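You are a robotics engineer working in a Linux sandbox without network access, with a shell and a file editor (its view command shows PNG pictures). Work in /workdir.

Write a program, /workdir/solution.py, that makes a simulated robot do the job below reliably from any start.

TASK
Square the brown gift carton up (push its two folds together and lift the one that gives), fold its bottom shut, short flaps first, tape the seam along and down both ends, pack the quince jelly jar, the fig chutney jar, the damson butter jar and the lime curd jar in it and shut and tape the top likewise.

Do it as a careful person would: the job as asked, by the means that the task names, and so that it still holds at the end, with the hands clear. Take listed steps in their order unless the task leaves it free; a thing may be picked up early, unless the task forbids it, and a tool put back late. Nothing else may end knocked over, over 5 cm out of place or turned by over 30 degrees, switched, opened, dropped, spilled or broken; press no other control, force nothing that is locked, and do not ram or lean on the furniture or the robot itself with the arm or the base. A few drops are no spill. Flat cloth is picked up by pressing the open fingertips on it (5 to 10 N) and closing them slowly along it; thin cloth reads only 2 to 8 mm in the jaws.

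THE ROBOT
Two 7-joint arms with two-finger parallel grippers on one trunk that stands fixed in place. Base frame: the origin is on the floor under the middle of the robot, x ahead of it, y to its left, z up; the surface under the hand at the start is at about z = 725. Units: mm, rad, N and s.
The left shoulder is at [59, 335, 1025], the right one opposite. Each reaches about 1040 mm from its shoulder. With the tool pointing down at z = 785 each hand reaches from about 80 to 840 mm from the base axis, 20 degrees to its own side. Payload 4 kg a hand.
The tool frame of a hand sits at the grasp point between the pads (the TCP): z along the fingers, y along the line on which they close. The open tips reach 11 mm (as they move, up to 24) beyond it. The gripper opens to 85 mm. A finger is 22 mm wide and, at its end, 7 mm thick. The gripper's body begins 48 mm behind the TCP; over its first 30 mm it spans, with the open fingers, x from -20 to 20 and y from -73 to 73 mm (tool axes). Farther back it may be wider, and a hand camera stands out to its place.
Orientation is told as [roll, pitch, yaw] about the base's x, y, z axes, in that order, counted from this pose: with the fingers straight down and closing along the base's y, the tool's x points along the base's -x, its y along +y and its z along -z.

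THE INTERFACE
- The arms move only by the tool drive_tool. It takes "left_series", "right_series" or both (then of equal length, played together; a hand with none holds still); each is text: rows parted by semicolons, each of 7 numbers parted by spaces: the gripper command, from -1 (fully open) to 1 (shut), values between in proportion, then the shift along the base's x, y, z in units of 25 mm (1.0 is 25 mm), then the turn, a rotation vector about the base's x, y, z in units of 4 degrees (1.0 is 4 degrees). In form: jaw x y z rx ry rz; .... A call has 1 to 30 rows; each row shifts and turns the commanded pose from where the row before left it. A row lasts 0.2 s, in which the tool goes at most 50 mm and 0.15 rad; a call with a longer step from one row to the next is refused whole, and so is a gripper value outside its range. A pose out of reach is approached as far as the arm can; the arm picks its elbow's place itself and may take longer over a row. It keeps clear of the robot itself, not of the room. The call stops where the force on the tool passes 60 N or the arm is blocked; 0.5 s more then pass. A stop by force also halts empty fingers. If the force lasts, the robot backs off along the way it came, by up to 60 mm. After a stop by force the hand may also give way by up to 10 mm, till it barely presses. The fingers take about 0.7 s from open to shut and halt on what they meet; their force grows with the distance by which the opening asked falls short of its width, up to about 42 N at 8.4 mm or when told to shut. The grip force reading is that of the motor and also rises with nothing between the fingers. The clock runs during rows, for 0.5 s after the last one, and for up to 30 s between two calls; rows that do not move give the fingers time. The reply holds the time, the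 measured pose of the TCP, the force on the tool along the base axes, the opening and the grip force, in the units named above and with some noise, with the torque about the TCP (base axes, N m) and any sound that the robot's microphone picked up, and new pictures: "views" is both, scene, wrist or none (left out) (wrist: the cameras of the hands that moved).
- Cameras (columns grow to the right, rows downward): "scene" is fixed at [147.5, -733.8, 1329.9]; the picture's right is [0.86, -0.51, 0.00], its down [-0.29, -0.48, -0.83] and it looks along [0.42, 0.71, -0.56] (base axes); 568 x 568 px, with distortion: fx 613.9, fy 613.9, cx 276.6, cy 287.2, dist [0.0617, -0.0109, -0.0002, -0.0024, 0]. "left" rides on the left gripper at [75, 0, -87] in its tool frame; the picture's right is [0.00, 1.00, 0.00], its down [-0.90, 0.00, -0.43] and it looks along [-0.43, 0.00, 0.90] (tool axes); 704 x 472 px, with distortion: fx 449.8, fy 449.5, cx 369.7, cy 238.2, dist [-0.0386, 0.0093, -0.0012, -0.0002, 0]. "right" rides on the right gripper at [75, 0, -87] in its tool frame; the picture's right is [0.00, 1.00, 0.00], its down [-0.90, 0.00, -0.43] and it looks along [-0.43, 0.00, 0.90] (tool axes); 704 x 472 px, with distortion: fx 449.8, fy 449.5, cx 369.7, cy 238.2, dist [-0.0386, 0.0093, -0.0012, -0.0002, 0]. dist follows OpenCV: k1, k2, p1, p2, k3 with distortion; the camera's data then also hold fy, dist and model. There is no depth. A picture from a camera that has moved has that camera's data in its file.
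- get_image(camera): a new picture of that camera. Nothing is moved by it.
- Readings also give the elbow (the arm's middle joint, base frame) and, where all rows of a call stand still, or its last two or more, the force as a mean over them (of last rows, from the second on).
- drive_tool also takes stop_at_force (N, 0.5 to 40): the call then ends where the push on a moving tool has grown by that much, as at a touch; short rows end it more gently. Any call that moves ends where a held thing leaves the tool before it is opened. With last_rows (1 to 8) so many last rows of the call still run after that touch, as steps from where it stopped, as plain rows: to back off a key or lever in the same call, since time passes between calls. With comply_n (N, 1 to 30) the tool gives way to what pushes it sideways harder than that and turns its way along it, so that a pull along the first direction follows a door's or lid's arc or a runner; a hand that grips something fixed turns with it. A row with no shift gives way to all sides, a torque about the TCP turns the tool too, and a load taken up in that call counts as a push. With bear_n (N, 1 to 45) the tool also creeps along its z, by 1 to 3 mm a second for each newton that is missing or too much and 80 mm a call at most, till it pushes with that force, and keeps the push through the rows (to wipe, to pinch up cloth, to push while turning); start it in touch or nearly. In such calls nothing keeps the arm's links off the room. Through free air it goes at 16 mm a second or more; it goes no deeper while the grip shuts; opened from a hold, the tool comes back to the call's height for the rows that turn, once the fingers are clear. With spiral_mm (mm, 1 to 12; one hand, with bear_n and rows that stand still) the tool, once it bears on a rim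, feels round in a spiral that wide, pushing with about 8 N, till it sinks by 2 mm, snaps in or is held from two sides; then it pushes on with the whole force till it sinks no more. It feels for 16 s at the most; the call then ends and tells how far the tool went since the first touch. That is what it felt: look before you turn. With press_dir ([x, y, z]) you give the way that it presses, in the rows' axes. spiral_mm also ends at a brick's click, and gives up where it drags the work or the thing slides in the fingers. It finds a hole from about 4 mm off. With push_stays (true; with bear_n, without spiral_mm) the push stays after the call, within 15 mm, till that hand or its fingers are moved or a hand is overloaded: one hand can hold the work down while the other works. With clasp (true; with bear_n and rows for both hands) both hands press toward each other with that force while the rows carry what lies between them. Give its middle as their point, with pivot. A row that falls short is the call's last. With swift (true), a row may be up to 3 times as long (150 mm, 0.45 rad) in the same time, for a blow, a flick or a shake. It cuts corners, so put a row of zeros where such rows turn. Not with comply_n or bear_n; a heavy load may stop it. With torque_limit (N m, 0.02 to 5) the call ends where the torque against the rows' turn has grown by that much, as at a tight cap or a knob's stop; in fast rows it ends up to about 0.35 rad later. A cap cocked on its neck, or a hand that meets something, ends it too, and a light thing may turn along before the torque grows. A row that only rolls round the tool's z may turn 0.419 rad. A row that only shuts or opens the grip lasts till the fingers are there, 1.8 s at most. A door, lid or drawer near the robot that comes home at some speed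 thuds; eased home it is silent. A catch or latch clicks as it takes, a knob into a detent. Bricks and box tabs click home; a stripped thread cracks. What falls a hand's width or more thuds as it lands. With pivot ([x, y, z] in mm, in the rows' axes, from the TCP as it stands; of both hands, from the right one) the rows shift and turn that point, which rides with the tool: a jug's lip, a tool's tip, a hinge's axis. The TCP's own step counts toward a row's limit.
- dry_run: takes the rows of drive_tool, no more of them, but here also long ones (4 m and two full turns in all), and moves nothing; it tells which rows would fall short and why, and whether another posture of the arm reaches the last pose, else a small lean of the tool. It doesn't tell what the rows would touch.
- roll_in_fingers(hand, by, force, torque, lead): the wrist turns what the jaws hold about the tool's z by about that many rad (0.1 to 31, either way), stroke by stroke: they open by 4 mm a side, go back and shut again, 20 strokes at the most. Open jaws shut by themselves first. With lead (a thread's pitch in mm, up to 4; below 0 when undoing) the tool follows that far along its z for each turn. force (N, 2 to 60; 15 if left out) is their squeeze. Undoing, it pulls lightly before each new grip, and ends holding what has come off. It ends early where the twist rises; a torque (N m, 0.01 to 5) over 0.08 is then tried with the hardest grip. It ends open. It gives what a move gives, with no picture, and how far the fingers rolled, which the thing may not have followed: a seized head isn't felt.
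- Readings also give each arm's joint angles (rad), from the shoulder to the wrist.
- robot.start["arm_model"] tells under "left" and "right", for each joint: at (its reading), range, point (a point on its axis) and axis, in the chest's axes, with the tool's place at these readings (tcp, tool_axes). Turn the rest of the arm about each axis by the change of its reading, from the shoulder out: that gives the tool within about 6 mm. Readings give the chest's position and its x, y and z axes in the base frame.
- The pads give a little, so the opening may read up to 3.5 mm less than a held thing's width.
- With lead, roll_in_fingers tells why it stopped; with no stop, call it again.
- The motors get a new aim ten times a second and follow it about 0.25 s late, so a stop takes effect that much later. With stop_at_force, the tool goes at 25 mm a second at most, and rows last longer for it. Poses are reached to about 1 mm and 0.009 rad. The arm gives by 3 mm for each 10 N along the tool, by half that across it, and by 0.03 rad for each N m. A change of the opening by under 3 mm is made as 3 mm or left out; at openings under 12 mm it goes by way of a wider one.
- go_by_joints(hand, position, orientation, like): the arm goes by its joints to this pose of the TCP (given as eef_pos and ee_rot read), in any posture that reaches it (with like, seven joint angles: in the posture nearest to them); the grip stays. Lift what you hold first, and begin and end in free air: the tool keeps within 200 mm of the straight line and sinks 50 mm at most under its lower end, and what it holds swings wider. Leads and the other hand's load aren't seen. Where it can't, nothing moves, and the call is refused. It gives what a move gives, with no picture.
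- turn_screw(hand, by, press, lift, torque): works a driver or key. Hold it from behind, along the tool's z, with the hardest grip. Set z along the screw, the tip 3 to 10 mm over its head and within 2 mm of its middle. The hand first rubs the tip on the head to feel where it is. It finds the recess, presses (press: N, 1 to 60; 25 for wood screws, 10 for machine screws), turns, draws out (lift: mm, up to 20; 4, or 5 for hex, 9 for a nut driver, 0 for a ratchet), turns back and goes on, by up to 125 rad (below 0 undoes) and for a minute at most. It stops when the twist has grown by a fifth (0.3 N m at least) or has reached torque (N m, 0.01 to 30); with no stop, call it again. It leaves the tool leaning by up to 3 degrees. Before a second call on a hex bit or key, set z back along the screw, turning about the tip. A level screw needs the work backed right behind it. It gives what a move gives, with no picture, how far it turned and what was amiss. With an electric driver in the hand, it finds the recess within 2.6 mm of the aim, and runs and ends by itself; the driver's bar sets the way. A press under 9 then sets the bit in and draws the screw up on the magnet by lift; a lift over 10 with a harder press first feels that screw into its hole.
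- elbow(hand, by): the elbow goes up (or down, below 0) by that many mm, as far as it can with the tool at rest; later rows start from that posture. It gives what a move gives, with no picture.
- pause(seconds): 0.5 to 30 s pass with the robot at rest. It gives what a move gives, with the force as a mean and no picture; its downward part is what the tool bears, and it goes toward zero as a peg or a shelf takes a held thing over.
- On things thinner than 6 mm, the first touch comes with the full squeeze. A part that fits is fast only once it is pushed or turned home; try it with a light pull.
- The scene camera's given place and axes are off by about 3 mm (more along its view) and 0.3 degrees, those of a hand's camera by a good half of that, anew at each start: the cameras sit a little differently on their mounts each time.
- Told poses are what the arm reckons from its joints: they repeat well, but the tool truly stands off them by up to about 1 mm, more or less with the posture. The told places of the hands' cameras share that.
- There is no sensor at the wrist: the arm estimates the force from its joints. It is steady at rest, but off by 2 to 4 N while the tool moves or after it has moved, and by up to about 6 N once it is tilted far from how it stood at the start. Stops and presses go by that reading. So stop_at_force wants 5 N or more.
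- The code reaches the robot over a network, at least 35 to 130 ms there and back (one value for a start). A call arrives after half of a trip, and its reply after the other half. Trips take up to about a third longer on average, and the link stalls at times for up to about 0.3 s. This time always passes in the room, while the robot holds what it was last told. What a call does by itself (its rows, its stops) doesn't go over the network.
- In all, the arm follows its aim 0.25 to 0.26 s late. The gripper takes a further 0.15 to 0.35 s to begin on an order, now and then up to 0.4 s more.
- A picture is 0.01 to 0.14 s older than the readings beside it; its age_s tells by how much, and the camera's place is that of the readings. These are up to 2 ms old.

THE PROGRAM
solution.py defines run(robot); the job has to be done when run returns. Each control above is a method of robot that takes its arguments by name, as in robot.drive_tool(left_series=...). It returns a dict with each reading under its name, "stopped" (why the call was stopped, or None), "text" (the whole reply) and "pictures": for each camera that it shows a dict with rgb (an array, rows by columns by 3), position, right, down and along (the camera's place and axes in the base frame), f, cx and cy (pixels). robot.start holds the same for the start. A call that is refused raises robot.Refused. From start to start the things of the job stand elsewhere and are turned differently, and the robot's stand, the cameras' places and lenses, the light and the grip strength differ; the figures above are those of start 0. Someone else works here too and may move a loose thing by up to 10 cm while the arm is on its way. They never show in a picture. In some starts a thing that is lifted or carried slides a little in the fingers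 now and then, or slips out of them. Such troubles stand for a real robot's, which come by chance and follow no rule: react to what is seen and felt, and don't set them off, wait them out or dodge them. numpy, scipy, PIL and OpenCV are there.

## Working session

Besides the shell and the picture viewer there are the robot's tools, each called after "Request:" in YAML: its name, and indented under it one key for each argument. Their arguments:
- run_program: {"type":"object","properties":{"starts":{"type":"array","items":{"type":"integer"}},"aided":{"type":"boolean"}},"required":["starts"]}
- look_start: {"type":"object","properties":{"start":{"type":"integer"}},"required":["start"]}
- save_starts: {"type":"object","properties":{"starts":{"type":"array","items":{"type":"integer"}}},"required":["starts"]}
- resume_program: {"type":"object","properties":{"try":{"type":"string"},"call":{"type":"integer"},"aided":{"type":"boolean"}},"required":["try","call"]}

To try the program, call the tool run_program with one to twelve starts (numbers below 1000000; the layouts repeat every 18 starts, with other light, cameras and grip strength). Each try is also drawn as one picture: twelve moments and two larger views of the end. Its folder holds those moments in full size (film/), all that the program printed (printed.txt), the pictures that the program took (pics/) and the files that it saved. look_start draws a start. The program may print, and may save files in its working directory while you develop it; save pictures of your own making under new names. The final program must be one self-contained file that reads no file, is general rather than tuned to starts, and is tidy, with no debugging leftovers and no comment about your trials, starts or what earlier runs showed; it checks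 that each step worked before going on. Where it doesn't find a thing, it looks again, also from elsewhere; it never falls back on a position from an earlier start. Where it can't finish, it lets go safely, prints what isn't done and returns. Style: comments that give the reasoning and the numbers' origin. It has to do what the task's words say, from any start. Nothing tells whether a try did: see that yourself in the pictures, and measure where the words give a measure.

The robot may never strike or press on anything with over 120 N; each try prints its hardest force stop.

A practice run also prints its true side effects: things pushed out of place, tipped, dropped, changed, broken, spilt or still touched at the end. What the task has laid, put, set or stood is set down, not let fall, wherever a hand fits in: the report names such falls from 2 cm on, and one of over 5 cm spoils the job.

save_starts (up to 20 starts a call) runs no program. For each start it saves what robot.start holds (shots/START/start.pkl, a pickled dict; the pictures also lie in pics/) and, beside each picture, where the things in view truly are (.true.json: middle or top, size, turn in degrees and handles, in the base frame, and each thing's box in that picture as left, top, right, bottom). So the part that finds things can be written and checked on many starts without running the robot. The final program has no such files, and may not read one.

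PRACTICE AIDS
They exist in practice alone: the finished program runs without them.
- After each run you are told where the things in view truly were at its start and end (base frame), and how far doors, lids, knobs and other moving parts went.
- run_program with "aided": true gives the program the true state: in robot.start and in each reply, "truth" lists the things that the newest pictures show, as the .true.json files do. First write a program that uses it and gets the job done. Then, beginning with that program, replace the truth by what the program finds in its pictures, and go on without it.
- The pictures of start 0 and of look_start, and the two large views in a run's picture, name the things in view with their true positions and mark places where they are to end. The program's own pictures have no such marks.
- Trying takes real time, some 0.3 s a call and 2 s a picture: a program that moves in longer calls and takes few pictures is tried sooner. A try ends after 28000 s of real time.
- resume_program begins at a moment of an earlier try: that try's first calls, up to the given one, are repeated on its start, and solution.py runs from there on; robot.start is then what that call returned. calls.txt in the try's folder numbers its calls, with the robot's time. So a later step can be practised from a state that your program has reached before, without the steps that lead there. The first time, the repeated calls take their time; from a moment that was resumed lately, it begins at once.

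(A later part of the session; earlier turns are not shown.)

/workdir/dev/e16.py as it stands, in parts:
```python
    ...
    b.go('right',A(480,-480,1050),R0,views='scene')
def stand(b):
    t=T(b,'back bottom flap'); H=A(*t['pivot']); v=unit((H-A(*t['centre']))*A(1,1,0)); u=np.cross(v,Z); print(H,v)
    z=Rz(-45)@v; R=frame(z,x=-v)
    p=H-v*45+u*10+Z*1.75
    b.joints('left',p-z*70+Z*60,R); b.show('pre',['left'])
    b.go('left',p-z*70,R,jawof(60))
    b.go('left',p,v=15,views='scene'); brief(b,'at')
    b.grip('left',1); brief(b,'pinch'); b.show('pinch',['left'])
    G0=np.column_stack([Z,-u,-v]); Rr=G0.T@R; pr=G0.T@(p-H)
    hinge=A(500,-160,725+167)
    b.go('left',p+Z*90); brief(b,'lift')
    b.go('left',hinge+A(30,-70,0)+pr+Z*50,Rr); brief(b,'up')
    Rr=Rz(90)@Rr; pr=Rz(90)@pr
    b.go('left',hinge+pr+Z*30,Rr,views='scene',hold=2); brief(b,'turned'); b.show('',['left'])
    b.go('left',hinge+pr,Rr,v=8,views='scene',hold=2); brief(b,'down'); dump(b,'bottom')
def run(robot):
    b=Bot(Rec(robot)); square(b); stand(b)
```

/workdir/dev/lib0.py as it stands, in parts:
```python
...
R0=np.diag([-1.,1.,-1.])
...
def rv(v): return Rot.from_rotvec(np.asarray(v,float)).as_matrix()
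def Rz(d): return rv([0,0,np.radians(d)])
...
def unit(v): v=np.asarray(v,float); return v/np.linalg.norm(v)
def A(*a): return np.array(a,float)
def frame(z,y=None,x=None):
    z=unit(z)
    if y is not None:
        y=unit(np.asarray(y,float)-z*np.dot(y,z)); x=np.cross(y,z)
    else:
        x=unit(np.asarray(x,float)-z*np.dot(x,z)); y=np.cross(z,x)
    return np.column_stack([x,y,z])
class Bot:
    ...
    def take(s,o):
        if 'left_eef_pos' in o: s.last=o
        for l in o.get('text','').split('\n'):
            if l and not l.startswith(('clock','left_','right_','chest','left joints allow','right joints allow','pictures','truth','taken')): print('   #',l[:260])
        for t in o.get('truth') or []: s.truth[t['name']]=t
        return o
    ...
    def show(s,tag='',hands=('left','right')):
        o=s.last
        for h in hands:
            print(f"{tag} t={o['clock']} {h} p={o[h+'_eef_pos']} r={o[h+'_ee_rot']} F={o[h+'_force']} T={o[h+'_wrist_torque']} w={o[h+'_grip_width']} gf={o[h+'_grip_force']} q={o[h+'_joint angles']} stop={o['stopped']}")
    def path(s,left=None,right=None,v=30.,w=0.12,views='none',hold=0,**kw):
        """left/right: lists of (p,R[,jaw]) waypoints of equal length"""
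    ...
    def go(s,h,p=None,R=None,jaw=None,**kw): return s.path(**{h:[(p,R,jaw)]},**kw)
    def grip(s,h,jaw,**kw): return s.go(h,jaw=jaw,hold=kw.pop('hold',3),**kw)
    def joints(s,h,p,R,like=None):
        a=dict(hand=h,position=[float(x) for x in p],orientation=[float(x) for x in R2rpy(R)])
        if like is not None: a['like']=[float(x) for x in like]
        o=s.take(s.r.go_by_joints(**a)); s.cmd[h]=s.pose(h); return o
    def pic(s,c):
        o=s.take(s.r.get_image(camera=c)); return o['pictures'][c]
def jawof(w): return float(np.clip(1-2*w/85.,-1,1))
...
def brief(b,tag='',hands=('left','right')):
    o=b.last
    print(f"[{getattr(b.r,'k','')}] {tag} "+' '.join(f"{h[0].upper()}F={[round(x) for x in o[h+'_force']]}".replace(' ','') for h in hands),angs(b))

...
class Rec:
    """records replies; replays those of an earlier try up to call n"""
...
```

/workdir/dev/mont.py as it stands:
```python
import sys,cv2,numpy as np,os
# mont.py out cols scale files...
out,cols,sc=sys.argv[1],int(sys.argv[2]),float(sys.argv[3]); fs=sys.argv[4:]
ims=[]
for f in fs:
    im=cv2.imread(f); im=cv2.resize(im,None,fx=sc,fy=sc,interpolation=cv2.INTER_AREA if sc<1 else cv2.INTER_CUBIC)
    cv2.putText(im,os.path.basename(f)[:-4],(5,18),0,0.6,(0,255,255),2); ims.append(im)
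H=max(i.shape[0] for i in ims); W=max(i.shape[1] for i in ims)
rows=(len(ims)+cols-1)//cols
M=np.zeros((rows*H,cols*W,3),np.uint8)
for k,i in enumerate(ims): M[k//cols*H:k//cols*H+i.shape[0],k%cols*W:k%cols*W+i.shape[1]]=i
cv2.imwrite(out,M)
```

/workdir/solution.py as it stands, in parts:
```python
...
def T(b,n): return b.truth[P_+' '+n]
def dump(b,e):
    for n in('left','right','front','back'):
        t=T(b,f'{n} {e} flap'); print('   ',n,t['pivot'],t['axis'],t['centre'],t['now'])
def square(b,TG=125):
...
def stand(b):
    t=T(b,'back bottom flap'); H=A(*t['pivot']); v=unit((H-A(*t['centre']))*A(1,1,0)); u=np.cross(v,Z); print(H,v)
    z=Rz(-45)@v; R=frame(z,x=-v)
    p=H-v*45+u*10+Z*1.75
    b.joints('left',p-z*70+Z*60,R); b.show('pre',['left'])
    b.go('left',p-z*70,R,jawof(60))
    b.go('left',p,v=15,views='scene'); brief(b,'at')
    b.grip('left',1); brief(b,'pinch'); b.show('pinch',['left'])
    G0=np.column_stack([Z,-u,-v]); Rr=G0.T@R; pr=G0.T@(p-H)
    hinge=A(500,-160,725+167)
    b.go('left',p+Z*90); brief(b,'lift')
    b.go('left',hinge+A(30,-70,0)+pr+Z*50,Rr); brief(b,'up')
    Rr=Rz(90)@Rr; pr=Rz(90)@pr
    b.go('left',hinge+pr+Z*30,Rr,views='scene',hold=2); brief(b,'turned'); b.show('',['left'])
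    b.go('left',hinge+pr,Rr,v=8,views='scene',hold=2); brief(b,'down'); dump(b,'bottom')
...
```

Request:
run_program:
  starts: [17]
  aided: true

```text
start 17: the program ran to its end; ended at 69 s after 28 calls; force stops 0; side effects: none; picture: runs/020_start17/film.png
truly, at the start (base frame, mm): brown gift carton middle [478.0, -160.0, 727.0], turned -97.0 degrees; quince jelly jar middle [424.0, 155.0, 760.0], turned -123.0 degrees; brown gift carton inside top [436.0, -154.0, 798.0], turned -97.0 degrees; fig chutney jar middle [393.0, 75.0, 760.0], turned -114.0 degrees; damson butter jar middle [508.0, 123.0, 760.0], turned -105.0 degrees; lime curd jar middle [476.0, 42.0, 760.0], turned -96.0 degrees; yellow jar tray middle [450.0, 99.0, 731.0], turned -111.0 degrees; brown gift carton back wall middle [460.0, -298.0, 736.0], turned to 178.0 degrees (shut 90.0, open 0.0); brown gift carton left wall middle [481.0, -135.0, 733.0], turned to 2.0 degrees (shut 90.0, open 0.0); brown gift carton left top flap middle [560.0, -145.0, 733.0], turned to 0.0 degrees (shut 90.0, open 0.0); brown gift carton back top flap middle [543.0, -309.0, 736.0], turned to 0.0 degrees (shut 90.0, open 0.0); brown gift carton front top flap middle [561.0, -171.0, 727.0], turned to 0.0 degrees (shut 90.0, open 0.0); brown gift carton right wall middle [457.0, -324.0, 729.0], turned to 2.0 degrees (shut 90.0, open 0.0); brown gift carton right top flap middle [536.0, -334.0, 729.0], turned to -0.0 degrees (shut 90.0, open 0.0); brown gift carton left bottom flap middle [402.0, -124.0, 733.0], turned to 0.0 degrees (shut 90.0, open 0.0); brown gift carton back bottom flap middle [377.0, -288.0, 736.0], turned to 0.0 degrees (shut 90.0, open 0.0)
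truly, at the end (base frame, mm): brown gift carton middle [529.0, -161.0, 727.0], turned -104.0 degrees; quince jelly jar middle [424.0, 155.0, 760.0], turned -123.0 degrees; brown gift carton inside top [488.0, -151.0, 798.0], turned -104.0 degrees; fig chutney jar middle [393.0, 75.0, 760.0], turned -114.0 degrees; damson butter jar middle [508.0, 123.0, 760.0], turned -105.0 degrees; lime curd jar middle [476.0, 42.0, 760.0], turned -96.0 degrees; brown gift carton back wall middle [504.0, -262.0, 824.0], turned to 137.9 degrees (shut 90.0, open 0.0); brown gift carton back bottom flap middle [423.0, -241.0, 824.0], turned to 1.4 degrees (shut 90.0, open 0.0); brown gift carton left wall middle [540.0, -118.0, 777.0], turned to 42.1 degrees (shut 90.0, open 0.0); brown gift carton left bottom flap middle [462.0, -99.0, 777.0], turned to -0.0 degrees (shut 90.0, open 0.0); brown gift carton back top flap middle [586.0, -282.0, 824.0], turned to 0.0 degrees (shut 90.0, open 0.0); brown gift carton left top flap middle [617.0, -137.0, 777.0], turned to -0.0 degrees (shut 90.0, open 0.0); brown gift carton right wall middle [493.0, -305.0, 774.0], turned to 42.1 degrees (shut 90.0, open 0.0); brown gift carton front bottom flap middle [448.0, -141.0, 727.0], turned to 0.9 degrees (shut 90.0, open 0.0); brown gift carton right bottom flap middle [416.0, -286.0, 774.0], turned to -0.4 degrees (shut 90.0, open 0.0); brown gift carton front top flap middle [610.0, -181.0, 727.0], turned to 0.0 degrees (shut 90.0, open 0.0)
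truly, parts that move: brown gift carton back wall turns from 90 (shut) to 0 (open) degrees: 178 at the start, 56.1 to 178 on the way, 137.9 at the end; brown gift carton left wall turns from 90 (shut) to 0 (open) degrees: 2 at the start, 2 to 123.9 on the way, 42.1 at the end; brown gift carton left top flap turns from 90 (shut) to 0 (open) degrees: 0 at the start, 0 to 0 on the way, -0 at the end; brown gift carton back top flap turns from 90 (shut) to 0 (open) degrees: 0 at the start, 0 to 0 on the way, 0 at the end; brown gift carton front top flap turns from 90 (shut) to 0 (open) degrees: 0 at the start, 0 to 0 on the way, 0 at the end; brown gift carton right wall turns from 90 (shut) to 0 (open) degrees: 2 at the start, 2 to 123.9 on the way, 42.1 at the end; brown gift carton right top flap turns from 90 (shut) to 0 (open) degrees: -0 at the start, -0 to -0 on the way, -0 at the end; brown gift carton left bottom flap turns from 90 (shut) to 0 (open) degrees: 0 at the start, 0 to 0 on the way, -0 at the end
 749] yaw=-98 tilt=4 LW=2 BW=178 
[9] more20 LF=[3,23,3] RF=[-3,-22,2] c=[481, -159, 748] yaw=-98 tilt=13 LW=22 BW=158 
[10] to (40, 21) LF=[3,12,4] RF=[-1,-10,3] c=[480, -165, 758] yaw=-98 tilt=20 LW=43 BW=137 
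[11] to (60, 33) LF=[0,4,-1] RF=[0,-1,0] c=[477, -170, 771] yaw=-98 tilt=28 LW=61 BW=119 
[12] to (90, 53) LF=[1,3,-2] RF=[0,-2,1] c=[476, -177, 787] yaw=-98 tilt=36 LW=88 BW=92 
[13] to (110, 66) LF=[1,3,-2] RF=[-2,-1,1] c=[475, -184, 795] yaw=-98 tilt=44 LW=108 BW=72 
[14] to (125, 78) LF=[0,1,-2] RF=[-1,-2,1] c=[475, -187, 798] yaw=-97 tilt=47 LW=124 BW=56 
[15] to (100, 75) LF=[1,1,0] RF=[0,0,2] c=[477, -167, 768] yaw=-97 tilt=25 LW=99 BW=81 
[16] to (80, 72) LF=[1,0,0] RF=[2,1,1] c=[478, -159, 727] yaw=-98 tilt=0 LW=70 BW=110 
[17] to (60, 58) LF=[2,1,1] RF=[1,1,0] c=[477, -159, 727] yaw=-98 tilt=0 LW=65 BW=115 
[18] to (45, 45) LF=[-1,0,-1] RF=[1,1,1] c=[477, -159, 727] yaw=-98 tilt=0 LW=65 BW=115 
[19] free LF=[2,0,0] RF=[0,0,1] c=[477, -159, 727] yaw=-98 tilt=0 LW=65 BW=115 
[ 422. -212.  857.] [ 0.99049227 -0.13756837  0.        ]
pre t=52.7 left p=[333.6, -159.7, 918.7] r=[-1.569, 0.0, 0.653] F=[2.8, -1.6, -0.6] T=[0.17, 0.29, -0.89] w=0.0 gf=20.2 q=[1.712, 1.237, 0.614, 2.433, -0.468, -1.684, 0.857] stop=None
[23] at LF=[2,-1,-1] RF=[0,0,1] c=[529, -161, 727] yaw=-104 tilt=0 LW=41 BW=139 b:-0,-0,1,2 
[24] pinch LF=[2,-1,-1] RF=[0,0,1] c=[529, -161, 727] yaw=-104 tilt=0 LW=42 BW=138 b:-0,-0,1,1 
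pinch t=57.9 left p=[376.3, -216.0, 858.9] r=[-1.571, 0.0, 0.644] F=[1.7, -0.7, -1.4] T=[-0.02, 0.19, -0.71] w=0.0 gf=18.4 q=[1.639, 1.36, 0.607, 2.155, -0.463, -1.559, 0.904] stop=None
[25] lift LF=[3,-2,-2] RF=[0,0,1] c=[529, -161, 727] yaw=-104 tilt=0 LW=42 BW=138 b:-0,-0,1,1 
[26] up LF=[1,0,-1] RF=[1,1,0] c=[529, -161, 727] yaw=-104 tilt=0 LW=42 BW=138 b:-0,-0,1,1 
[27] turned LF=[4,-1,0] RF=[1,1,0] c=[529, -161, 727] yaw=-104 tilt=0 LW=42 BW=138 b:-0,-0,1,1 
 t=67.4 left p=[508.5, -159.0, 966.5] r=[-0.003, 0.794, 3.138] F=[3.9, -1.4, -0.3] T=[0.22, 0.55, -0.24] w=0.0 gf=18.6 q=[1.349, 0.716, 0.379, 1.428, 0.681, 0.761, -1.541] stop=None
[28] down LF=[1,0,-1] RF=[1,1,0] c=[529, -161, 727] yaw=-104 tilt=0 LW=42 BW=138 b:-0,-0,1,1 
    left [497.0, -107.0, 777.0] [-0.18, -0.72, 0.67] [462.0, -99.0, 777.0] -0.0
    right [451.0, -294.0, 774.0] [0.18, 0.72, -0.67] [416.0, -286.0, 774.0] -0.4
    front [482.0, -149.0, 727.0] [0.24, 0.97, 0.0] [448.0, -141.0, 727.0] 0.9
    back [457.0, -250.0, 824.0] [-0.24, -0.97, 0.0] [423.0, -241.0, 824.0] 1.4
```

```bash
cd /workdir; ls runs/020_start17/film runs/020_start17/pics; cat runs/020_start17/calls.txt | tail -12; python3 dev/mont.py tmp/a.png 3 0.9 runs/020_start17/film/0[5-9]*.png runs/020_start17/pics/023_scene.png
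```

```text
runs/020_start17/film:
00_0s.png
01_6s.png
02_17s.png
03_23s.png
04_29s.png
05_36s.png
06_42s.png
07_53s.png
08_56s.png
09_64s.png
10_69s.png
11_69s.png

runs/020_start17/pics:
000_left.json
000_left.png
000_right.json
000_right.png
000_scene.json
000_scene.png
025_scene.json
025_scene.png
026_scene.json
026_scene.png
030_scene.json
030_scene.png
035_scene.json
035_scene.png
036_scene.json
036_scene.png
17 33.2 s drive_tool
18 35.5 s drive_tool
19 38.1 s drive_tool
20 41.6 s drive_tool
21 52.7 s go_by_joints
22 54.1 s drive_tool
23 55.7 s drive_tool
24 57.9 s drive_tool
25 59.2 s drive_tool
26 63.6 s drive_tool
27 67.4 s drive_tool
28 69.2 s drive_tool[ WARN:0@0.040] global loadsave.cpp:275 findDecoder imread_('runs/020_start17/pics/023_scene.png'): can't open/read file: check file path/integrity
Traceback (most recent call last):
  File "/workdir/dev/mont.py", line 6, in <module>
    im=cv2.imread(f); im=cv2.resize(im,None,fx=sc,fy=sc,interpolation=cv2.INTER_AREA if sc<1 else cv2.INTER_CUBIC)
                         ~~~~~~~~~~^^^^^^^^^^^^^^^^^^^^^^^^^^^^^^^^^^^^^^^^^^^^^^^^^^^^^^^^^^^^^^^^^^^^^^^^^^^^^^^
cv2.error: OpenCV(4.12.0) /io/opencv/modules/imgproc/src/resize.cpp:4208: error: (-215:Assertion failed) !ssize.empty() in function 'resize'
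```

View /workdir/tmp/a.png

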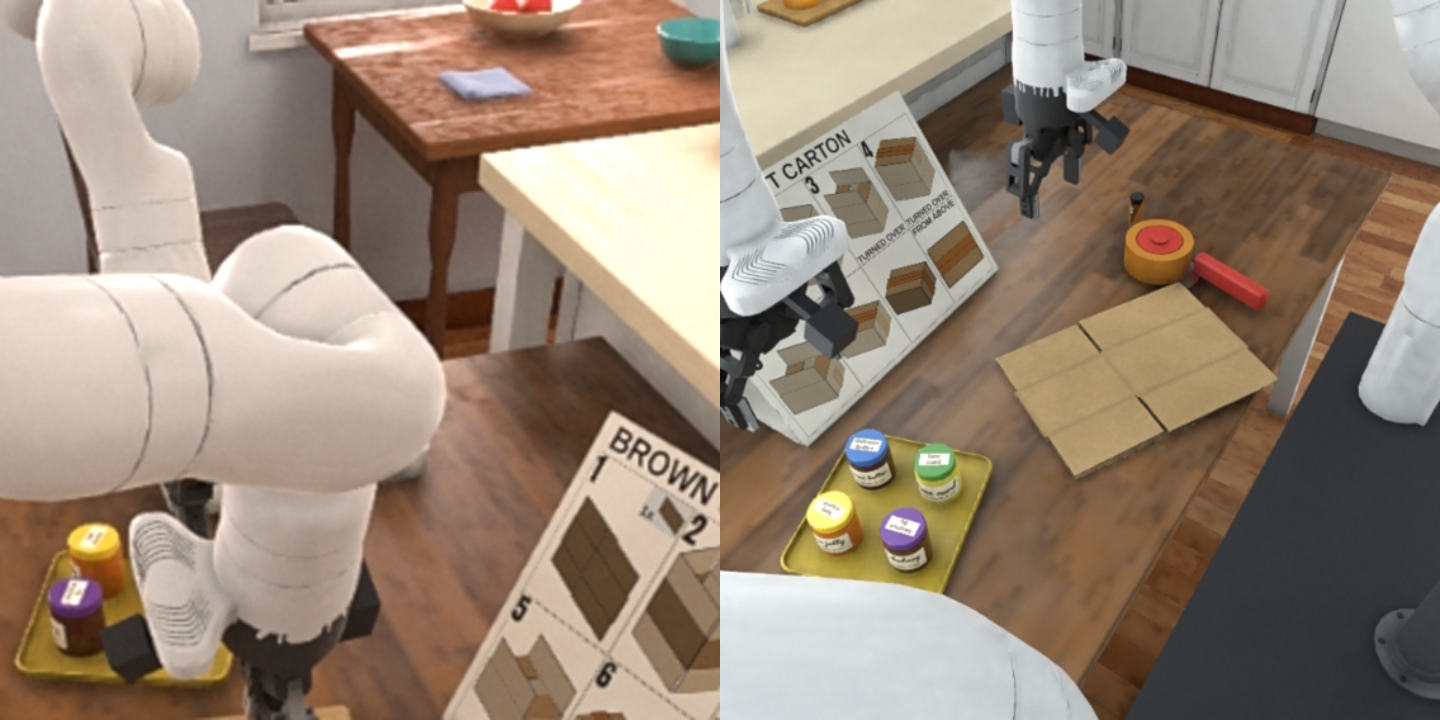

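```bash
cd /workdir; python3 dev/mont.py tmp/a.png 3 0.8 runs/020_start17/film/0[678]*.png
```

```text
(no output)
```

View /workdir/tmp/a.png

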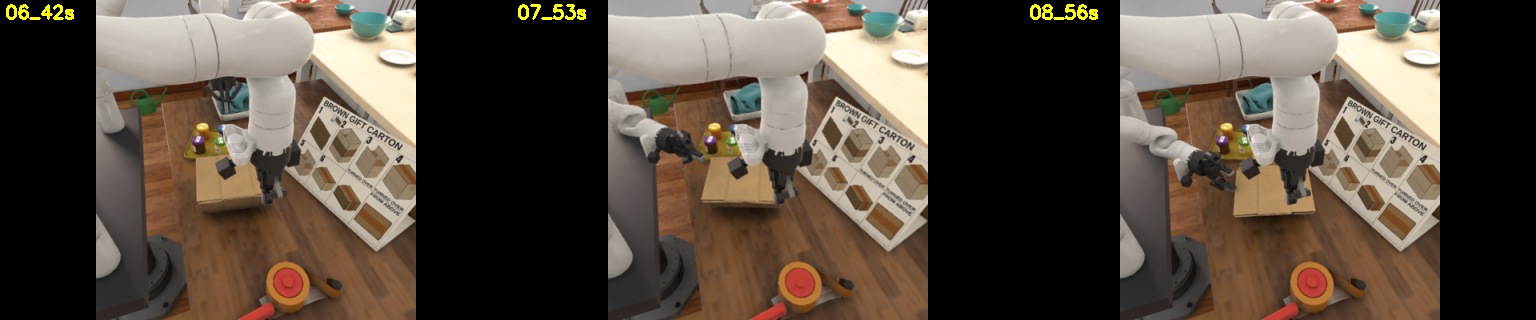

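```bash
cd /workdir/dev; python3 - <<'E'
s=open('e16.py').read()
s=s.replace("def stand(b):\n","def stand(b):\n    b.take(b.r.pause(seconds=12)); b.pic('scene'); brief(b,'paused')\n")
s=s.replace("b.joints('left',p-z*70+Z*60,R); b.show('pre',['left'])","b.go('left',A(430,-200,1000),R,views='scene'); brief(b,'turned'); b.go('left',p-z*70+Z*80,R,views='scene'); b.show('pre',['left']); brief(b,'pre')")
s=s.replace("Rec(robot)","Rec(robot,'020_start17',20)")
open('e17.py','w').write(s)
E
cat lib0.py e17.py > ../solution.py
```

```text
(no output)
```

Request:
resume_program:
  try: "020_start17"
  call: 20
  aided: true

```text
start 17: the program ran to its end; ended at 75 s after 11 calls; force stops 0; side effects: none; picture: runs/021_start17/film.png
truly, at the start (base frame, mm): brown gift carton middle [478.0, -160.0, 727.0], turned -97.0 degrees; quince jelly jar middle [424.0, 155.0, 760.0], turned -123.0 degrees; brown gift carton inside top [436.0, -154.0, 798.0], turned -97.0 degrees; fig chutney jar middle [393.0, 75.0, 760.0], turned -114.0 degrees; damson butter jar middle [508.0, 123.0, 760.0], turned -105.0 degrees; lime curd jar middle [476.0, 42.0, 760.0], turned -96.0 degrees; yellow jar tray middle [450.0, 99.0, 731.0], turned -111.0 degrees; brown gift carton back wall middle [460.0, -298.0, 736.0], turned to 178.0 degrees (shut 90.0, open 0.0); brown gift carton left wall middle [481.0, -135.0, 733.0], turned to 2.0 degrees (shut 90.0, open 0.0); brown gift carton left top flap middle [560.0, -145.0, 733.0], turned to 0.0 degrees (shut 90.0, open 0.0); brown gift carton back top flap middle [543.0, -309.0, 736.0], turned to 0.0 degrees (shut 90.0, open 0.0); brown gift carton front top flap middle [561.0, -171.0, 727.0], turned to 0.0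 degrees (shut 90.0, open 0.0); brown gift carton right wall middle [457.0, -324.0, 729.0], turned to 2.0 degrees (shut 90.0, open 0.0); brown gift carton right top flap middle [536.0, -334.0, 729.0], turned to -0.0 degrees (shut 90.0, open 0.0); brown gift carton left bottom flap middle [402.0, -124.0, 733.0], turned to 0.0 degrees (shut 90.0, open 0.0); brown gift carton back bottom flap middle [377.0, -288.0, 736.0], turned to 0.0 degrees (shut 90.0, open 0.0)
truly, at the end (base frame, mm): brown gift carton middle [514.0, -149.0, 727.0], turned -92.0 degrees; quince jelly jar middle [424.0, 155.0, 760.0], turned -123.0 degrees; fig chutney jar middle [393.0, 75.0, 760.0], turned -114.0 degrees; damson butter jar middle [508.0, 123.0, 760.0], turned -105.0 degrees; lime curd jar middle [476.0, 42.0, 760.0], turned -96.0 degrees; brown gift carton back wall middle [510.0, -253.0, 824.0], turned to 137.9 degrees (shut 90.0, open 0.0); brown gift carton back bottom flap middle [426.0, -249.0, 824.0], turned to 1.4 degrees (shut 90.0, open 0.0); brown gift carton left wall middle [516.0, -105.0, 777.0], turned to 42.1 degrees (shut 90.0, open 0.0); brown gift carton back top flap middle [593.0, -256.0, 824.0], turned to 0.0 degrees (shut 90.0, open 0.0); brown gift carton left bottom flap middle [436.0, -102.0, 777.0], turned to -0.0 degrees (shut 90.0, open 0.0); brown gift carton left top flap middle [596.0, -108.0, 777.0], turned to -0.0 degrees (shut 90.0, open 0.0); brown gift carton right wall middle [508.0, -297.0, 774.0], turned to 42.1 degrees (shut 90.0, open 0.0); brown gift carton front bottom flap middle [430.0, -146.0, 728.0], turned to 1.2 degrees (shut 90.0, open 0.0); brown gift carton right bottom flap middle [428.0, -294.0, 774.0], turned to -1.4 degrees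 (shut 90.0, open 0.0); brown gift carton front top flap middle [598.0, -153.0, 727.0], turned to 0.0 degrees (shut 90.0, open 0.0); brown gift carton right top flap middle [588.0, -301.0, 774.0], turned to -0.0 degrees (shut 90.0, open 0.0)
truly, parts that move: brown gift carton back wall turns from 90 (shut) to 0 (open) degrees: 178 at the start, 56.1 to 178 on the way, 137.9 at the end; brown gift carton left wall turns from 90 (shut) to 0 (open) degrees: 2 at the start, 2 to 123.9 on the way, 42.1 at the end; brown gift carton left top flap turns from 90 (shut) to 0 (open) degrees: 0 at the start, 0 to 0 on the way, -0 at the end; brown gift carton back top flap turns from 90 (shut) to 0 (open) degrees: 0 at the start, 0 to 0 on the way, 0 at the end; brown gift carton front top flap turns from 90 (shut) to 0 (open) degrees: 0 at the start, 0 to 0 on the way, 0 at the end; brown gift carton right wall turns from 90 (shut) to 0 (open) degrees: 2 at the start, 2 to 123.9 on the way, 42.1 at the end; brown gift carton right top flap turns from 90 (shut) to 0 (open) degrees: -0 at the start, -0 to -0 on the way, -0 at the end; brown gift carton left bottom flap turns from 90 (shut) to 0 (open) degrees: 0 at the start, 0 to 0 on the way, -0 at the end
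[22] paused LF=[2,0,0] RF=[1,0,1] c=[477, -159, 727] yaw=-98 tilt=0 LW=65 BW=115 
[ 422. -212.  857.] [ 0.99049227 -0.13756837  0.        ]
[23] turned LF=[3,-1,-2] RF=[1,-1,1] c=[477, -159, 727] yaw=-98 tilt=0 LW=65 BW=115 
pre t=59.2 left p=[334.2, -160.4, 940.0] r=[-1.568, 0.003, 0.644] F=[2.5, -1.5, -0.5] T=[-0.02, 0.28, -0.77] w=0.0 gf=20.7 q=[1.056, 1.061, -0.204, 2.435, -0.243, -1.944, 1.66] stop=None
[24] pre LF=[2,-2,0] RF=[1,0,1] c=[477, -159, 727] yaw=-98 tilt=0 LW=65 BW=115 
[26] at LF=[2,-2,-2] RF=[1,0,1] c=[514, -149, 727] yaw=-92 tilt=0 LW=42 BW=138 b:-0,-1,1,2 
[27] pinch LF=[2,-2,-2] RF=[1,0,1] c=[514, -149, 727] yaw=-92 tilt=0 LW=42 BW=138 b:-0,-1,1,1 
pinch t=64.2 left p=[376.8, -216.3, 859.7] r=[-1.574, 0.005, 0.644] F=[1.9, -2.1, -2.5] T=[-0.23, 0.08, -0.66] w=0.0 gf=21.1 q=[1.159, 1.23, 0.007, 2.138, -0.236, -1.792, 1.508] stop=None
[28] lift LF=[2,-1,0] RF=[1,0,1] c=[514, -149, 727] yaw=-92 tilt=0 LW=42 BW=138 b:-0,-1,1,1 
[29] up LF=[0,1,-1] RF=[1,0,0] c=[514, -149, 727] yaw=-92 tilt=0 LW=42 BW=138 b:-0,-1,1,1 
[30] turned LF=[3,0,0] RF=[2,0,0] c=[514, -149, 727] yaw=-92 tilt=0 LW=42 BW=138 b:-0,-1,1,1 
 t=72.9 left p=[509.5, -159.3, 967.9] r=[0.002, 0.787, -3.138] F=[2.7, -0.4, -0.1] T=[0.07, 0.62, 0.02] w=0.0 gf=21.0 q=[1.653, 0.878, 1.016, 1.433, -0.094, 0.658, -0.976] stop=None
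[31] down LF=[2,-1,1] RF=[2,0,0] c=[514, -149, 727] yaw=-92 tilt=0 LW=42 BW=138 b:-0,-1,1,1 
    left [471.0, -103.0, 777.0] [-0.03, -0.74, 0.67] [436.0, -102.0, 777.0] -0.0
    right [463.0, -295.0, 774.0] [0.03, 0.74, -0.67] [428.0, -294.0, 774.0] -1.4
    front [466.0, -147.0, 727.0] [0.04, 1.0, 0.0] [430.0, -146.0, 728.0] 1.2
    back [461.0, -251.0, 824.0] [-0.04, -1.0, 0.0] [426.0, -249.0, 824.0] 1.4
```

```bash
cd /workdir/dev; python3 - <<'E'
s=open('e17.py').read()
s=s.replace("    b.take(b.r.pause(seconds=12)); b.pic('scene'); brief(b,'paused')\n","")
s=s.replace("b.go('left',A(430,-200,1000),R,views='scene'); brief(b,'turned'); b.go('left',p-z*70+Z*80,R,views='scene'); b.show('pre',['left']); brief(b,'pre')","b.go('left',A(430,-200,1000),R,jawof(60)); b.go('left',p-v*65+Z*80,R); brief(b,'pre')")
s=s.replace("b.go('left',p-z*70,R,jawof(60))","b.go('left',p-v*65,R)")
open('e17.py','w').write(s)
E
cat lib0.py e17.py > ../solution.py
```

```text
(no output)
```

Request:
resume_program:
  try: "020_start17"
  call: 20
  aided: true

```text
start 17: the program ran to its end; ended at 63 s after 9 calls; force stops 0; side effects: pc carton back bottom is still touched; picture: runs/022_start17/film.png
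truly, at the start (base frame, mm): brown gift carton middle [478.0, -160.0, 727.0], turned -97.0 degrees; quince jelly jar middle [424.0, 155.0, 760.0], turned -123.0 degrees; brown gift carton inside top [436.0, -154.0, 798.0], turned -97.0 degrees; fig chutney jar middle [393.0, 75.0, 760.0], turned -114.0 degrees; damson butter jar middle [508.0, 123.0, 760.0], turned -105.0 degrees; lime curd jar middle [476.0, 42.0, 760.0], turned -96.0 degrees; yellow jar tray middle [450.0, 99.0, 731.0], turned -111.0 degrees; brown gift carton back wall middle [460.0, -298.0, 736.0], turned to 178.0 degrees (shut 90.0, open 0.0); brown gift carton left wall middle [481.0, -135.0, 733.0], turned to 2.0 degrees (shut 90.0, open 0.0); brown gift carton left top flap middle [560.0, -145.0, 733.0], turned to 0.0 degrees (shut 90.0, open 0.0); brown gift carton back top flap middle [543.0, -309.0, 736.0], turned to 0.0 degrees (shut 90.0, open 0.0); brown gift carton front top flap middle [561.0, -171.0, 727.0], turned to 0.0 degrees (shut 90.0, open 0.0); brown gift carton right wall middle [457.0, -324.0, 729.0], turned to 2.0 degrees (shut 90.0, open 0.0); brown gift carton right top flap middle [536.0, -334.0, 729.0], turned to -0.0 degrees (shut 90.0, open 0.0); brown gift carton left bottom flap middle [402.0, -124.0, 733.0], turned to 0.0 degrees (shut 90.0, open 0.0); brown gift carton back bottom flap middle [377.0, -288.0, 736.0], turned to 0.0 degrees (shut 90.0, open 0.0)
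truly, at the end (base frame, mm): brown gift carton middle [434.0, -287.0, 846.0], turned 0.0 degrees; quince jelly jar middle [424.0, 155.0, 760.0], turned -123.0 degrees; fig chutney jar middle [393.0, 75.0, 760.0], turned -114.0 degrees; damson butter jar middle [508.0, 123.0, 760.0], turned -105.0 degrees; lime curd jar middle [476.0, 42.0, 760.0], turned -96.0 degrees; brown gift carton back bottom flap middle [500.0, -160.0, 930.0], turned to 0.5 degrees (shut 90.0, open 0.0); brown gift carton right bottom flap middle [562.0, -224.0, 929.0], turned to -0.0 degrees (shut 90.0, open 0.0); brown gift carton back wall middle [502.0, -161.0, 846.0], turned to 119.4 degrees (shut 90.0, open 0.0); brown gift carton right wall middle [565.0, -225.0, 849.0], turned to 60.6 degrees (shut 90.0, open 0.0); brown gift carton front bottom flap middle [431.0, -286.0, 930.0], turned to -0.0 degrees (shut 90.0, open 0.0); brown gift carton left bottom flap middle [369.0, -222.0, 924.0], turned to -0.0 degrees (shut 90.0, open 0.0); brown gift carton back top flap middle [505.0, -163.0, 763.0], turned to 0.0 degrees (shut 90.0, open 0.0); brown gift carton left wall middle [371.0, -223.0, 844.0], turned to 60.6 degrees (shut 90.0, open 0.0); brown gift carton right top flap middle [567.0, -227.0, 769.0], turned to -0.0 degrees (shut 90.0, open 0.0); brown gift carton front top flap middle [436.0, -287.0, 763.0], turned to 1.4 degrees (shut 90.0, open 0.0); brown gift carton left top flap middle [373.0, -224.0, 764.0], turned to -1.0 degrees (shut 90.0, open 0.0)
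truly, parts that move: brown gift carton back wall turns from 90 (shut) to 0 (open) degrees: 178 at the start, 114 to 178 on the way, 119.4 at the end; brown gift carton left wall turns from 90 (shut) to 0 (open) degrees: 2 at the start, 2 to 66 on the way, 60.6 at the end; brown gift carton left top flap turns from 90 (shut) to 0 (open) degrees: 0 at the start, -1 to 0 on the way, -1 at the end; brown gift carton back top flap turns from 90 (shut) to 0 (open) degrees: 0 at the start, 0 to 0 on the way, 0 at the end; brown gift carton front top flap turns from 90 (shut) to 0 (open) degrees: 0 at the start, 0 to 1.4 on the way, 1.4 at the end; brown gift carton right wall turns from 90 (shut) to 0 (open) degrees: 2 at the start, 2 to 66 on the way, 60.6 at the end; brown gift carton right top flap turns from 90 (shut) to 0 (open) degrees: -0 at the start, -0 to -0 on the way, -0 at the end; brown gift carton left bottom flap turns from 90 (shut) to 0 (open) degrees: 0 at the start, 0 to 0 on the way, -0 at the end
[ 422. -212.  857.] [ 0.99049227 -0.13756837  0.        ]
[22] pre LF=[2,-2,-2] RF=[2,0,1] c=[477, -159, 727] yaw=-98 tilt=0 LW=65 BW=115 
[24] at LF=[0,-1,0] RF=[2,0,1] c=[477, -159, 727] yaw=-98 tilt=0 LW=63 BW=117 
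[25] pinch LF=[0,-1,-1] RF=[2,0,1] c=[477, -159, 727] yaw=-98 tilt=0 LW=64 BW=116 
pinch t=51.7 left p=[376.4, -216.6, 859.6] r=[-1.571, 0.002, 0.648] F=[0.3, -0.9, -0.6] T=[-0.1, 0.54, -0.47] w=3.6 gf=21.4 q=[1.066, 1.237, -0.112, 2.135, -0.185, -1.813, 1.632] stop=None
[26] lift LF=[2,-2,-2] RF=[2,0,1] c=[477, -159, 727] yaw=-98 tilt=0 LW=66 BW=114 b:-0,-0,-0,1 
[27] up LF=[2,0,-2] RF=[2,0,0] c=[477, -159, 727] yaw=-98 tilt=0 LW=60 BW=120 b:-0,-0,-0,-2 t:-1,-0,1,0 
[28] turned LF=[1,-1,-1] RF=[1,0,0] c=[433, -284, 865] yaw=0 tilt=88 LW=61 BW=119 b:-0,-0,-0,-2 t:-1,-0,1,0 
 t=60.7 left p=[509.2, -159.0, 968.5] r=[-0.002, 0.791, 3.138] F=[1.3, -0.6, -1.4] T=[0.25, 0.28, -0.15] w=3.6 gf=21.2 q=[1.648, 0.869, 0.997, 1.435, -0.063, 0.654, -0.995] stop=None
[29] down LF=[4,-2,5] RF=[1,0,0] c=[434, -287, 846] yaw=0 tilt=91 LW=61 BW=119 t:-1,-0,1,0 
    left [370.0, -222.0, 888.0] [0.49, 0.87, 0.0] [369.0, -222.0, 924.0] -0.0
    right [563.0, -225.0, 893.0] [-0.49, -0.87, 0.0] [562.0, -224.0, 929.0] -0.0
    front [432.0, -286.0, 895.0] [-1.0, 0.0, -0.03] [431.0, -286.0, 930.0] -0.0
    back [501.0, -161.0, 895.0] [1.0, 0.0, 0.03] [500.0, -160.0, 930.0] 0.5
```

```bash
cd /workdir/dev; python3 - <<'E'
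s=open('e17.py').read()
a=s.index("    Rr=Rz(90)@Rr"); e=s.index("def run")
s=s[:a]+'''    H0=hinge+A(30,-70,50)
    def front(th):
        t=np.radians(th); return H0+A(-140*np.sin(t)-3.5,140*np.cos(t)-60,45)
    RR=frame(A(0,0.5,-0.866),x=A(0,1,0))
    b.pic('scene'); dump(b,'bottom'); print(front(60))
    b.go('right',front(60)-RR[:,2]*80,RR,jawof(55)); b.go('right',front(60),v=15); b.grip('right',1); brief(b,'R pinch'); b.show('',['right'])
    for th in (90,120,140,155,165):
        t0={90:60,120:90,140:120,155:140,165:155}[th]
        b.path(right=[(front(t),None) for t in np.linspace(t0,th,4)[1:]],v=15,hold=1); brief(b,f'shear {th}')
    b.pic('scene')
    b.path(right=[(front(t),None) for t in np.linspace(165,92,8)[1:]],v=15,hold=1); brief(b,f'back')
    b.grip('right',jawof(40)); b.go('right',front(92)-RR[:,2]*80,views='scene'); brief(b,'R off'); b.go('right',A(480,-480,1100),R0)
'''+s[a:e]+'''    b.grip('left',jawof(40)); b.go('left',b.cmd['left'][0]-Rr[:,2]*60+Z*30,views='scene'); brief(b,'L off'); dump(b,'bottom')
'''+s[e:]
s=s.replace("'020_start17',20","'022_start17',27")
open('e18.py','w').write(s)
E
cat lib0.py e18.py > ../solution.py
```

```text
(no output)
```

Request:
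resume_program:
  try: "022_start17"
  call: 27
  aided: true

```text
start 17: the program ran to its end; ended at 93 s after 18 calls; force stops 0; side effects: none; picture: runs/023_start17/film.png
truly, at the start (base frame, mm): brown gift carton middle [478.0, -160.0, 727.0], turned -97.0 degrees; quince jelly jar middle [424.0, 155.0, 760.0], turned -123.0 degrees; brown gift carton inside top [436.0, -154.0, 798.0], turned -97.0 degrees; fig chutney jar middle [393.0, 75.0, 760.0], turned -114.0 degrees; damson butter jar middle [508.0, 123.0, 760.0], turned -105.0 degrees; lime curd jar middle [476.0, 42.0, 760.0], turned -96.0 degrees; yellow jar tray middle [450.0, 99.0, 731.0], turned -111.0 degrees; brown gift carton back wall middle [460.0, -298.0, 736.0], turned to 178.0 degrees (shut 90.0, open 0.0); brown gift carton left wall middle [481.0, -135.0, 733.0], turned to 2.0 degrees (shut 90.0, open 0.0); brown gift carton left top flap middle [560.0, -145.0, 733.0], turned to 0.0 degrees (shut 90.0, open 0.0); brown gift carton back top flap middle [543.0, -309.0, 736.0], turned to 0.0 degrees (shut 90.0, open 0.0); brown gift carton front top flap middle [561.0, -171.0, 727.0], turned to 0.0 degrees (shut 90.0, open 0.0); brown gift carton right wall middle [457.0, -324.0, 729.0], turned to 2.0 degrees (shut 90.0, open 0.0); brown gift carton right top flap middle [536.0, -334.0, 729.0], turned to -0.0 degrees (shut 90.0, open 0.0); brown gift carton left bottom flap middle [402.0, -124.0, 733.0], turned to 0.0 degrees (shut 90.0, open 0.0); brown gift carton back bottom flap middle [377.0, -288.0, 736.0], turned to 0.0 degrees (shut 90.0, open 0.0)
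truly, at the end (base frame, mm): brown gift carton middle [488.0, -303.0, 844.0], turned 0.0 degrees; quince jelly jar middle [424.0, 155.0, 760.0], turned -123.0 degrees; brown gift carton inside top [487.0, -232.0, 886.0], turned 0.0 degrees; fig chutney jar middle [393.0, 75.0, 760.0], turned -114.0 degrees; damson butter jar middle [508.0, 123.0, 760.0], turned -105.0 degrees; lime curd jar middle [476.0, 42.0, 760.0], turned -96.0 degrees; brown gift carton back bottom flap middle [503.0, -160.0, 928.0], turned to -0.8 degrees (shut 90.0, open 0.0); brown gift carton left bottom flap middle [398.0, -232.0, 924.0], turned to -0.0 degrees (shut 90.0, open 0.0); brown gift carton front bottom flap middle [488.0, -303.0, 928.0], turned to 0.8 degrees (shut 90.0, open 0.0); brown gift carton back wall middle [503.0, -160.0, 844.0], turned to 96.4 degrees (shut 90.0, open 0.0); brown gift carton right bottom flap middle [596.0, -232.0, 924.0], turned to -7.0 degrees (shut 90.0, open 0.0); brown gift carton left wall middle [398.0, -232.0, 844.0], turned to 83.6 degrees (shut 90.0, open 0.0); brown gift carton right wall middle [592.0, -232.0, 844.0], turned to 83.6 degrees (shut 90.0, open 0.0); brown gift carton back top flap middle [503.0, -160.0, 760.0], turned to -0.0 degrees (shut 90.0, open 0.0); brown gift carton left top flap middle [398.0, -232.0, 764.0], turned to -1.0 degrees (shut 90.0, open 0.0); brown gift carton right top flap middle [592.0, -232.0, 764.0], turned to -0.0 degrees (shut 90.0, open 0.0)
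truly, parts that move: brown gift carton back wall turns from 90 (shut) to 0 (open) degrees: 178 at the start, 45 to 178 on the way, 96.4 at the end; brown gift carton left wall turns from 90 (shut) to 0 (open) degrees: 2 at the start, 2 to 135 on the way, 83.6 at the end; brown gift carton left top flap turns from 90 (shut) to 0 (open) degrees: 0 at the start, -1 to 0 on the way, -1 at the end; brown gift carton back top flap turns from 90 (shut) to 0 (open) degrees: 0 at the start, 0 to 0 on the way, -0 at the end; brown gift carton front top flap turns from 90 (shut) to 0 (open) degrees: 0 at the start, 0 to 1.5 on the way, 1.4 at the end; brown gift carton right wall turns from 90 (shut) to 0 (open) degrees: 2 at the start, 2 to 135 on the way, 83.6 at the end; brown gift carton right top flap turns from 90 (shut) to 0 (open) degrees: -0 at the start, -0 to -0 on the way, -0 at the end; brown gift carton left bottom flap turns from 90 (shut) to 0 (open) degrees: 0 at the start, 0 to 0 on the way, -0 at the end
.0] -0.0
    right [468.0, -293.0, 936.0] [-0.86, 0.5, -0.04] [467.0, -292.0, 971.0] -0.0
    front [407.0, -161.0, 933.0] [0.0, 1.0, -0.03] [406.0, -160.0, 969.0] -0.0
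    back [532.0, -231.0, 940.0] [0.0, -1.0, 0.03] [532.0, -230.0, 975.0] -1.8
[ 405.25644347 -220.          987.        ]
[31] R pinch LF=[-1,2,0] RF=[2,-1,2] c=[407, -163, 886] yaw=-90 tilt=88 LW=60 BW=120 b:-0,-0,1,-2 t:-1,-0,1,0 
 t=63.6 right p=[405.9, -220.9, 986.3] r=[0.0, 0.524, -1.571] F=[1.5, -0.6, 1.6] T=[-0.16, -0.27, -0.12] w=3.6 gf=21.4 q=[-0.906, 0.387, -1.014, 1.943, -0.239, 0.963, 1.639] stop=None
[32] shear 90 LF=[-2,-1,0] RF=[2,2,2] c=[389, -233, 886] yaw=-90 tilt=88 LW=90 BW=90 b:-0,-0,2,-2 t:-1,-0,1,0 
[33] shear 120 LF=[0,-3,-3] RF=[2,4,3] c=[408, -302, 887] yaw=-90 tilt=87 LW=119 BW=61 b:-0,-9,3,-3 t:-1,-0,1,0 
[34] shear 140 LF=[1,-7,-5] RF=[-2,7,4] c=[437, -336, 887] yaw=-88 tilt=86 LW=135 BW=45 b:-0,-16,4,-3 t:-1,-0,1,0 
[35] shear 155 LF=[10,-14,-4] RF=[-8,14,3] c=[458, -350, 886] yaw=-80 tilt=84 LW=135 BW=45 b:-0,-19,4,-8 t:-1,-0,1,0 
[36] shear 165 LF=[14,-13,-4] RF=[-14,14,3] c=[475, -358, 886] yaw=-72 tilt=83 LW=135 BW=45 b:-0,-20,1,-17 t:-1,-0,1,0 
[38] back LF=[-2,-1,-1] RF=[2,2,1] c=[389, -235, 887] yaw=-90 tilt=88 LW=91 BW=89 b:-0,-7,2,-3 t:-1,-0,1,0 
[40] R off LF=[2,1,-2] RF=[0,0,2] c=[392, -230, 882] yaw=-90 tilt=86 LW=88 BW=92 b:-0,-7,1,-4 t:-1,-0,1,0 
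[42] turned LF=[2,0,-1] RF=[2,0,0] c=[486, -299, 862] yaw=0 tilt=86 LW=84 BW=96 b:-0,-7,1,-4 t:-1,-0,1,0 
 t=86.9 left p=[509.3, -159.1, 968.4] r=[0.0, 0.791, 3.142] F=[1.5, -0.5, -1.2] T=[0.34, 0.39, -0.11] w=3.6 gf=22.2 q=[1.646, 0.867, 0.995, 1.436, -0.059, 0.654, -1.0] stop=None
[43] down LF=[3,-1,3] RF=[1,0,0] c=[486, -303, 845] yaw=0 tilt=90 LW=84 BW=96 b:-0,-7,1,-0 t:-1,-0,2,-0 
    left [397.0, -231.0, 888.0] [0.11, 0.99, 0.0] [396.0, -231.0, 924.0] -0.0
    right [590.0, -232.0, 891.0] [-0.11, -0.99, 0.0] [594.0, -233.0, 927.0] -7.0
    front [486.0, -303.0, 894.0] [-1.0, 0.0, -0.02] [485.0, -303.0, 929.0] 0.8
    back [501.0, -160.0, 893.0] [1.0, 0.0, 0.02] [501.0, -160.0, 929.0] -0.4
[45] L off LF=[2,0,-2] RF=[1,0,0] c=[488, -303, 844] yaw=0 tilt=90 LW=84 BW=96 b:-0,-7,1,-1 t:-1,-0,1,-0 
    left [398.0, -232.0, 888.0] [0.11, 0.99, 0.0] [398.0, -232.0, 924.0] -0.0
    right [592.0, -232.0, 888.0] [-0.11, -0.99, 0.0] [596.0, -232.0, 924.0] -7.0
    front [488.0, -303.0, 892.0] [-1.0, 0.0, 0.0] [488.0, -303.0, 928.0] 0.8
    back [503.0, -160.0, 892.0] [1.0, 0.0, 0.0] [503.0, -160.0, 928.0] -0.8
```

```bash
cd /workdir/dev; python3 - <<'E'
s=open('e18.py').read()
e=s.index("def run")
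s=s[:e]+'''
def boxof(b,e):
    P={n:A(*T(b,f'{n} {e} flap')['pivot']) for n in('left','right','front','back')}
    C=sum(P.values())/4; C[2]=(P['front'][2]+P['back'][2])/2; X=unit((P['right']-P['left'])*A(1,1,0))
    if X[0]<0: X=-X
    return C,X,np.cross(Z,X)
def flaptest(b):
    C,X,Y=boxof(b,'bottom'); print(C,X)
    RL=rv(X*np.radians(-20))@frame(-Z,x=Y); RR=rv(X*np.radians(20))@frame(-Z,x=-Y)
    def short(s,phi,r=55,up=0):   # s=+1 far (left hand), -1 near (right hand)
        R=RL if s>0 else RR; f=np.radians(phi)
        e=C-Z*4+X*s*(97-(r*np.sin(f)-1.75*np.cos(f))+(7 if phi<=90 else -7 if phi>100 else 7-1.4*(phi-90)))+Z*(r*np.cos(f)+1.75*np.sin(f)+up)+Y*s*26
        return (e-R@A(11,0,24),R,1)
    b.path(left=[(A(520,-50,1100),Rz(200)@R0,1),(None,Rz(270)@R0),short(1,-15,up=80)],right=[(None,Rz(-90)@R0,1),(None,Rz(-180)@R0),short(-1,-15,up=80)])
    b.show()
    b.path(left=[short(1,-15)],right=[short(-1,-15)],views='scene'); brief(b,'ready')
    cur=-15
    def to(phi,**k):
        nonlocal cur
        F=np.linspace(cur,phi,max(2,int(abs(phi-cur)/10)+1))[1:]; cur=phi
        b.path(left=[short(1,f) for f in F],right=[short(-1,f) for f in F],v=15,**k); brief(b,f'phi {phi}')
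    to(45); to(90,views='scene'); to(10)
    to(90); b.take(b.r.pause(seconds=15)); to(10)
    to(115); to(30)
    to(115); b.take(b.r.pause(seconds=15)); to(30); b.take(b.r.pause(seconds=15)); brief(b,'wait')
    to(135,views='scene'); to(30)
def run(robot):
    b=Bot(Rec(robot,'023_start17',45)); square(b); stand(b); flaptest(b)
'''
open('e19.py','w').write(s)
E
cat lib0.py e19.py > ../solution.py
```

```text
(no output)
```

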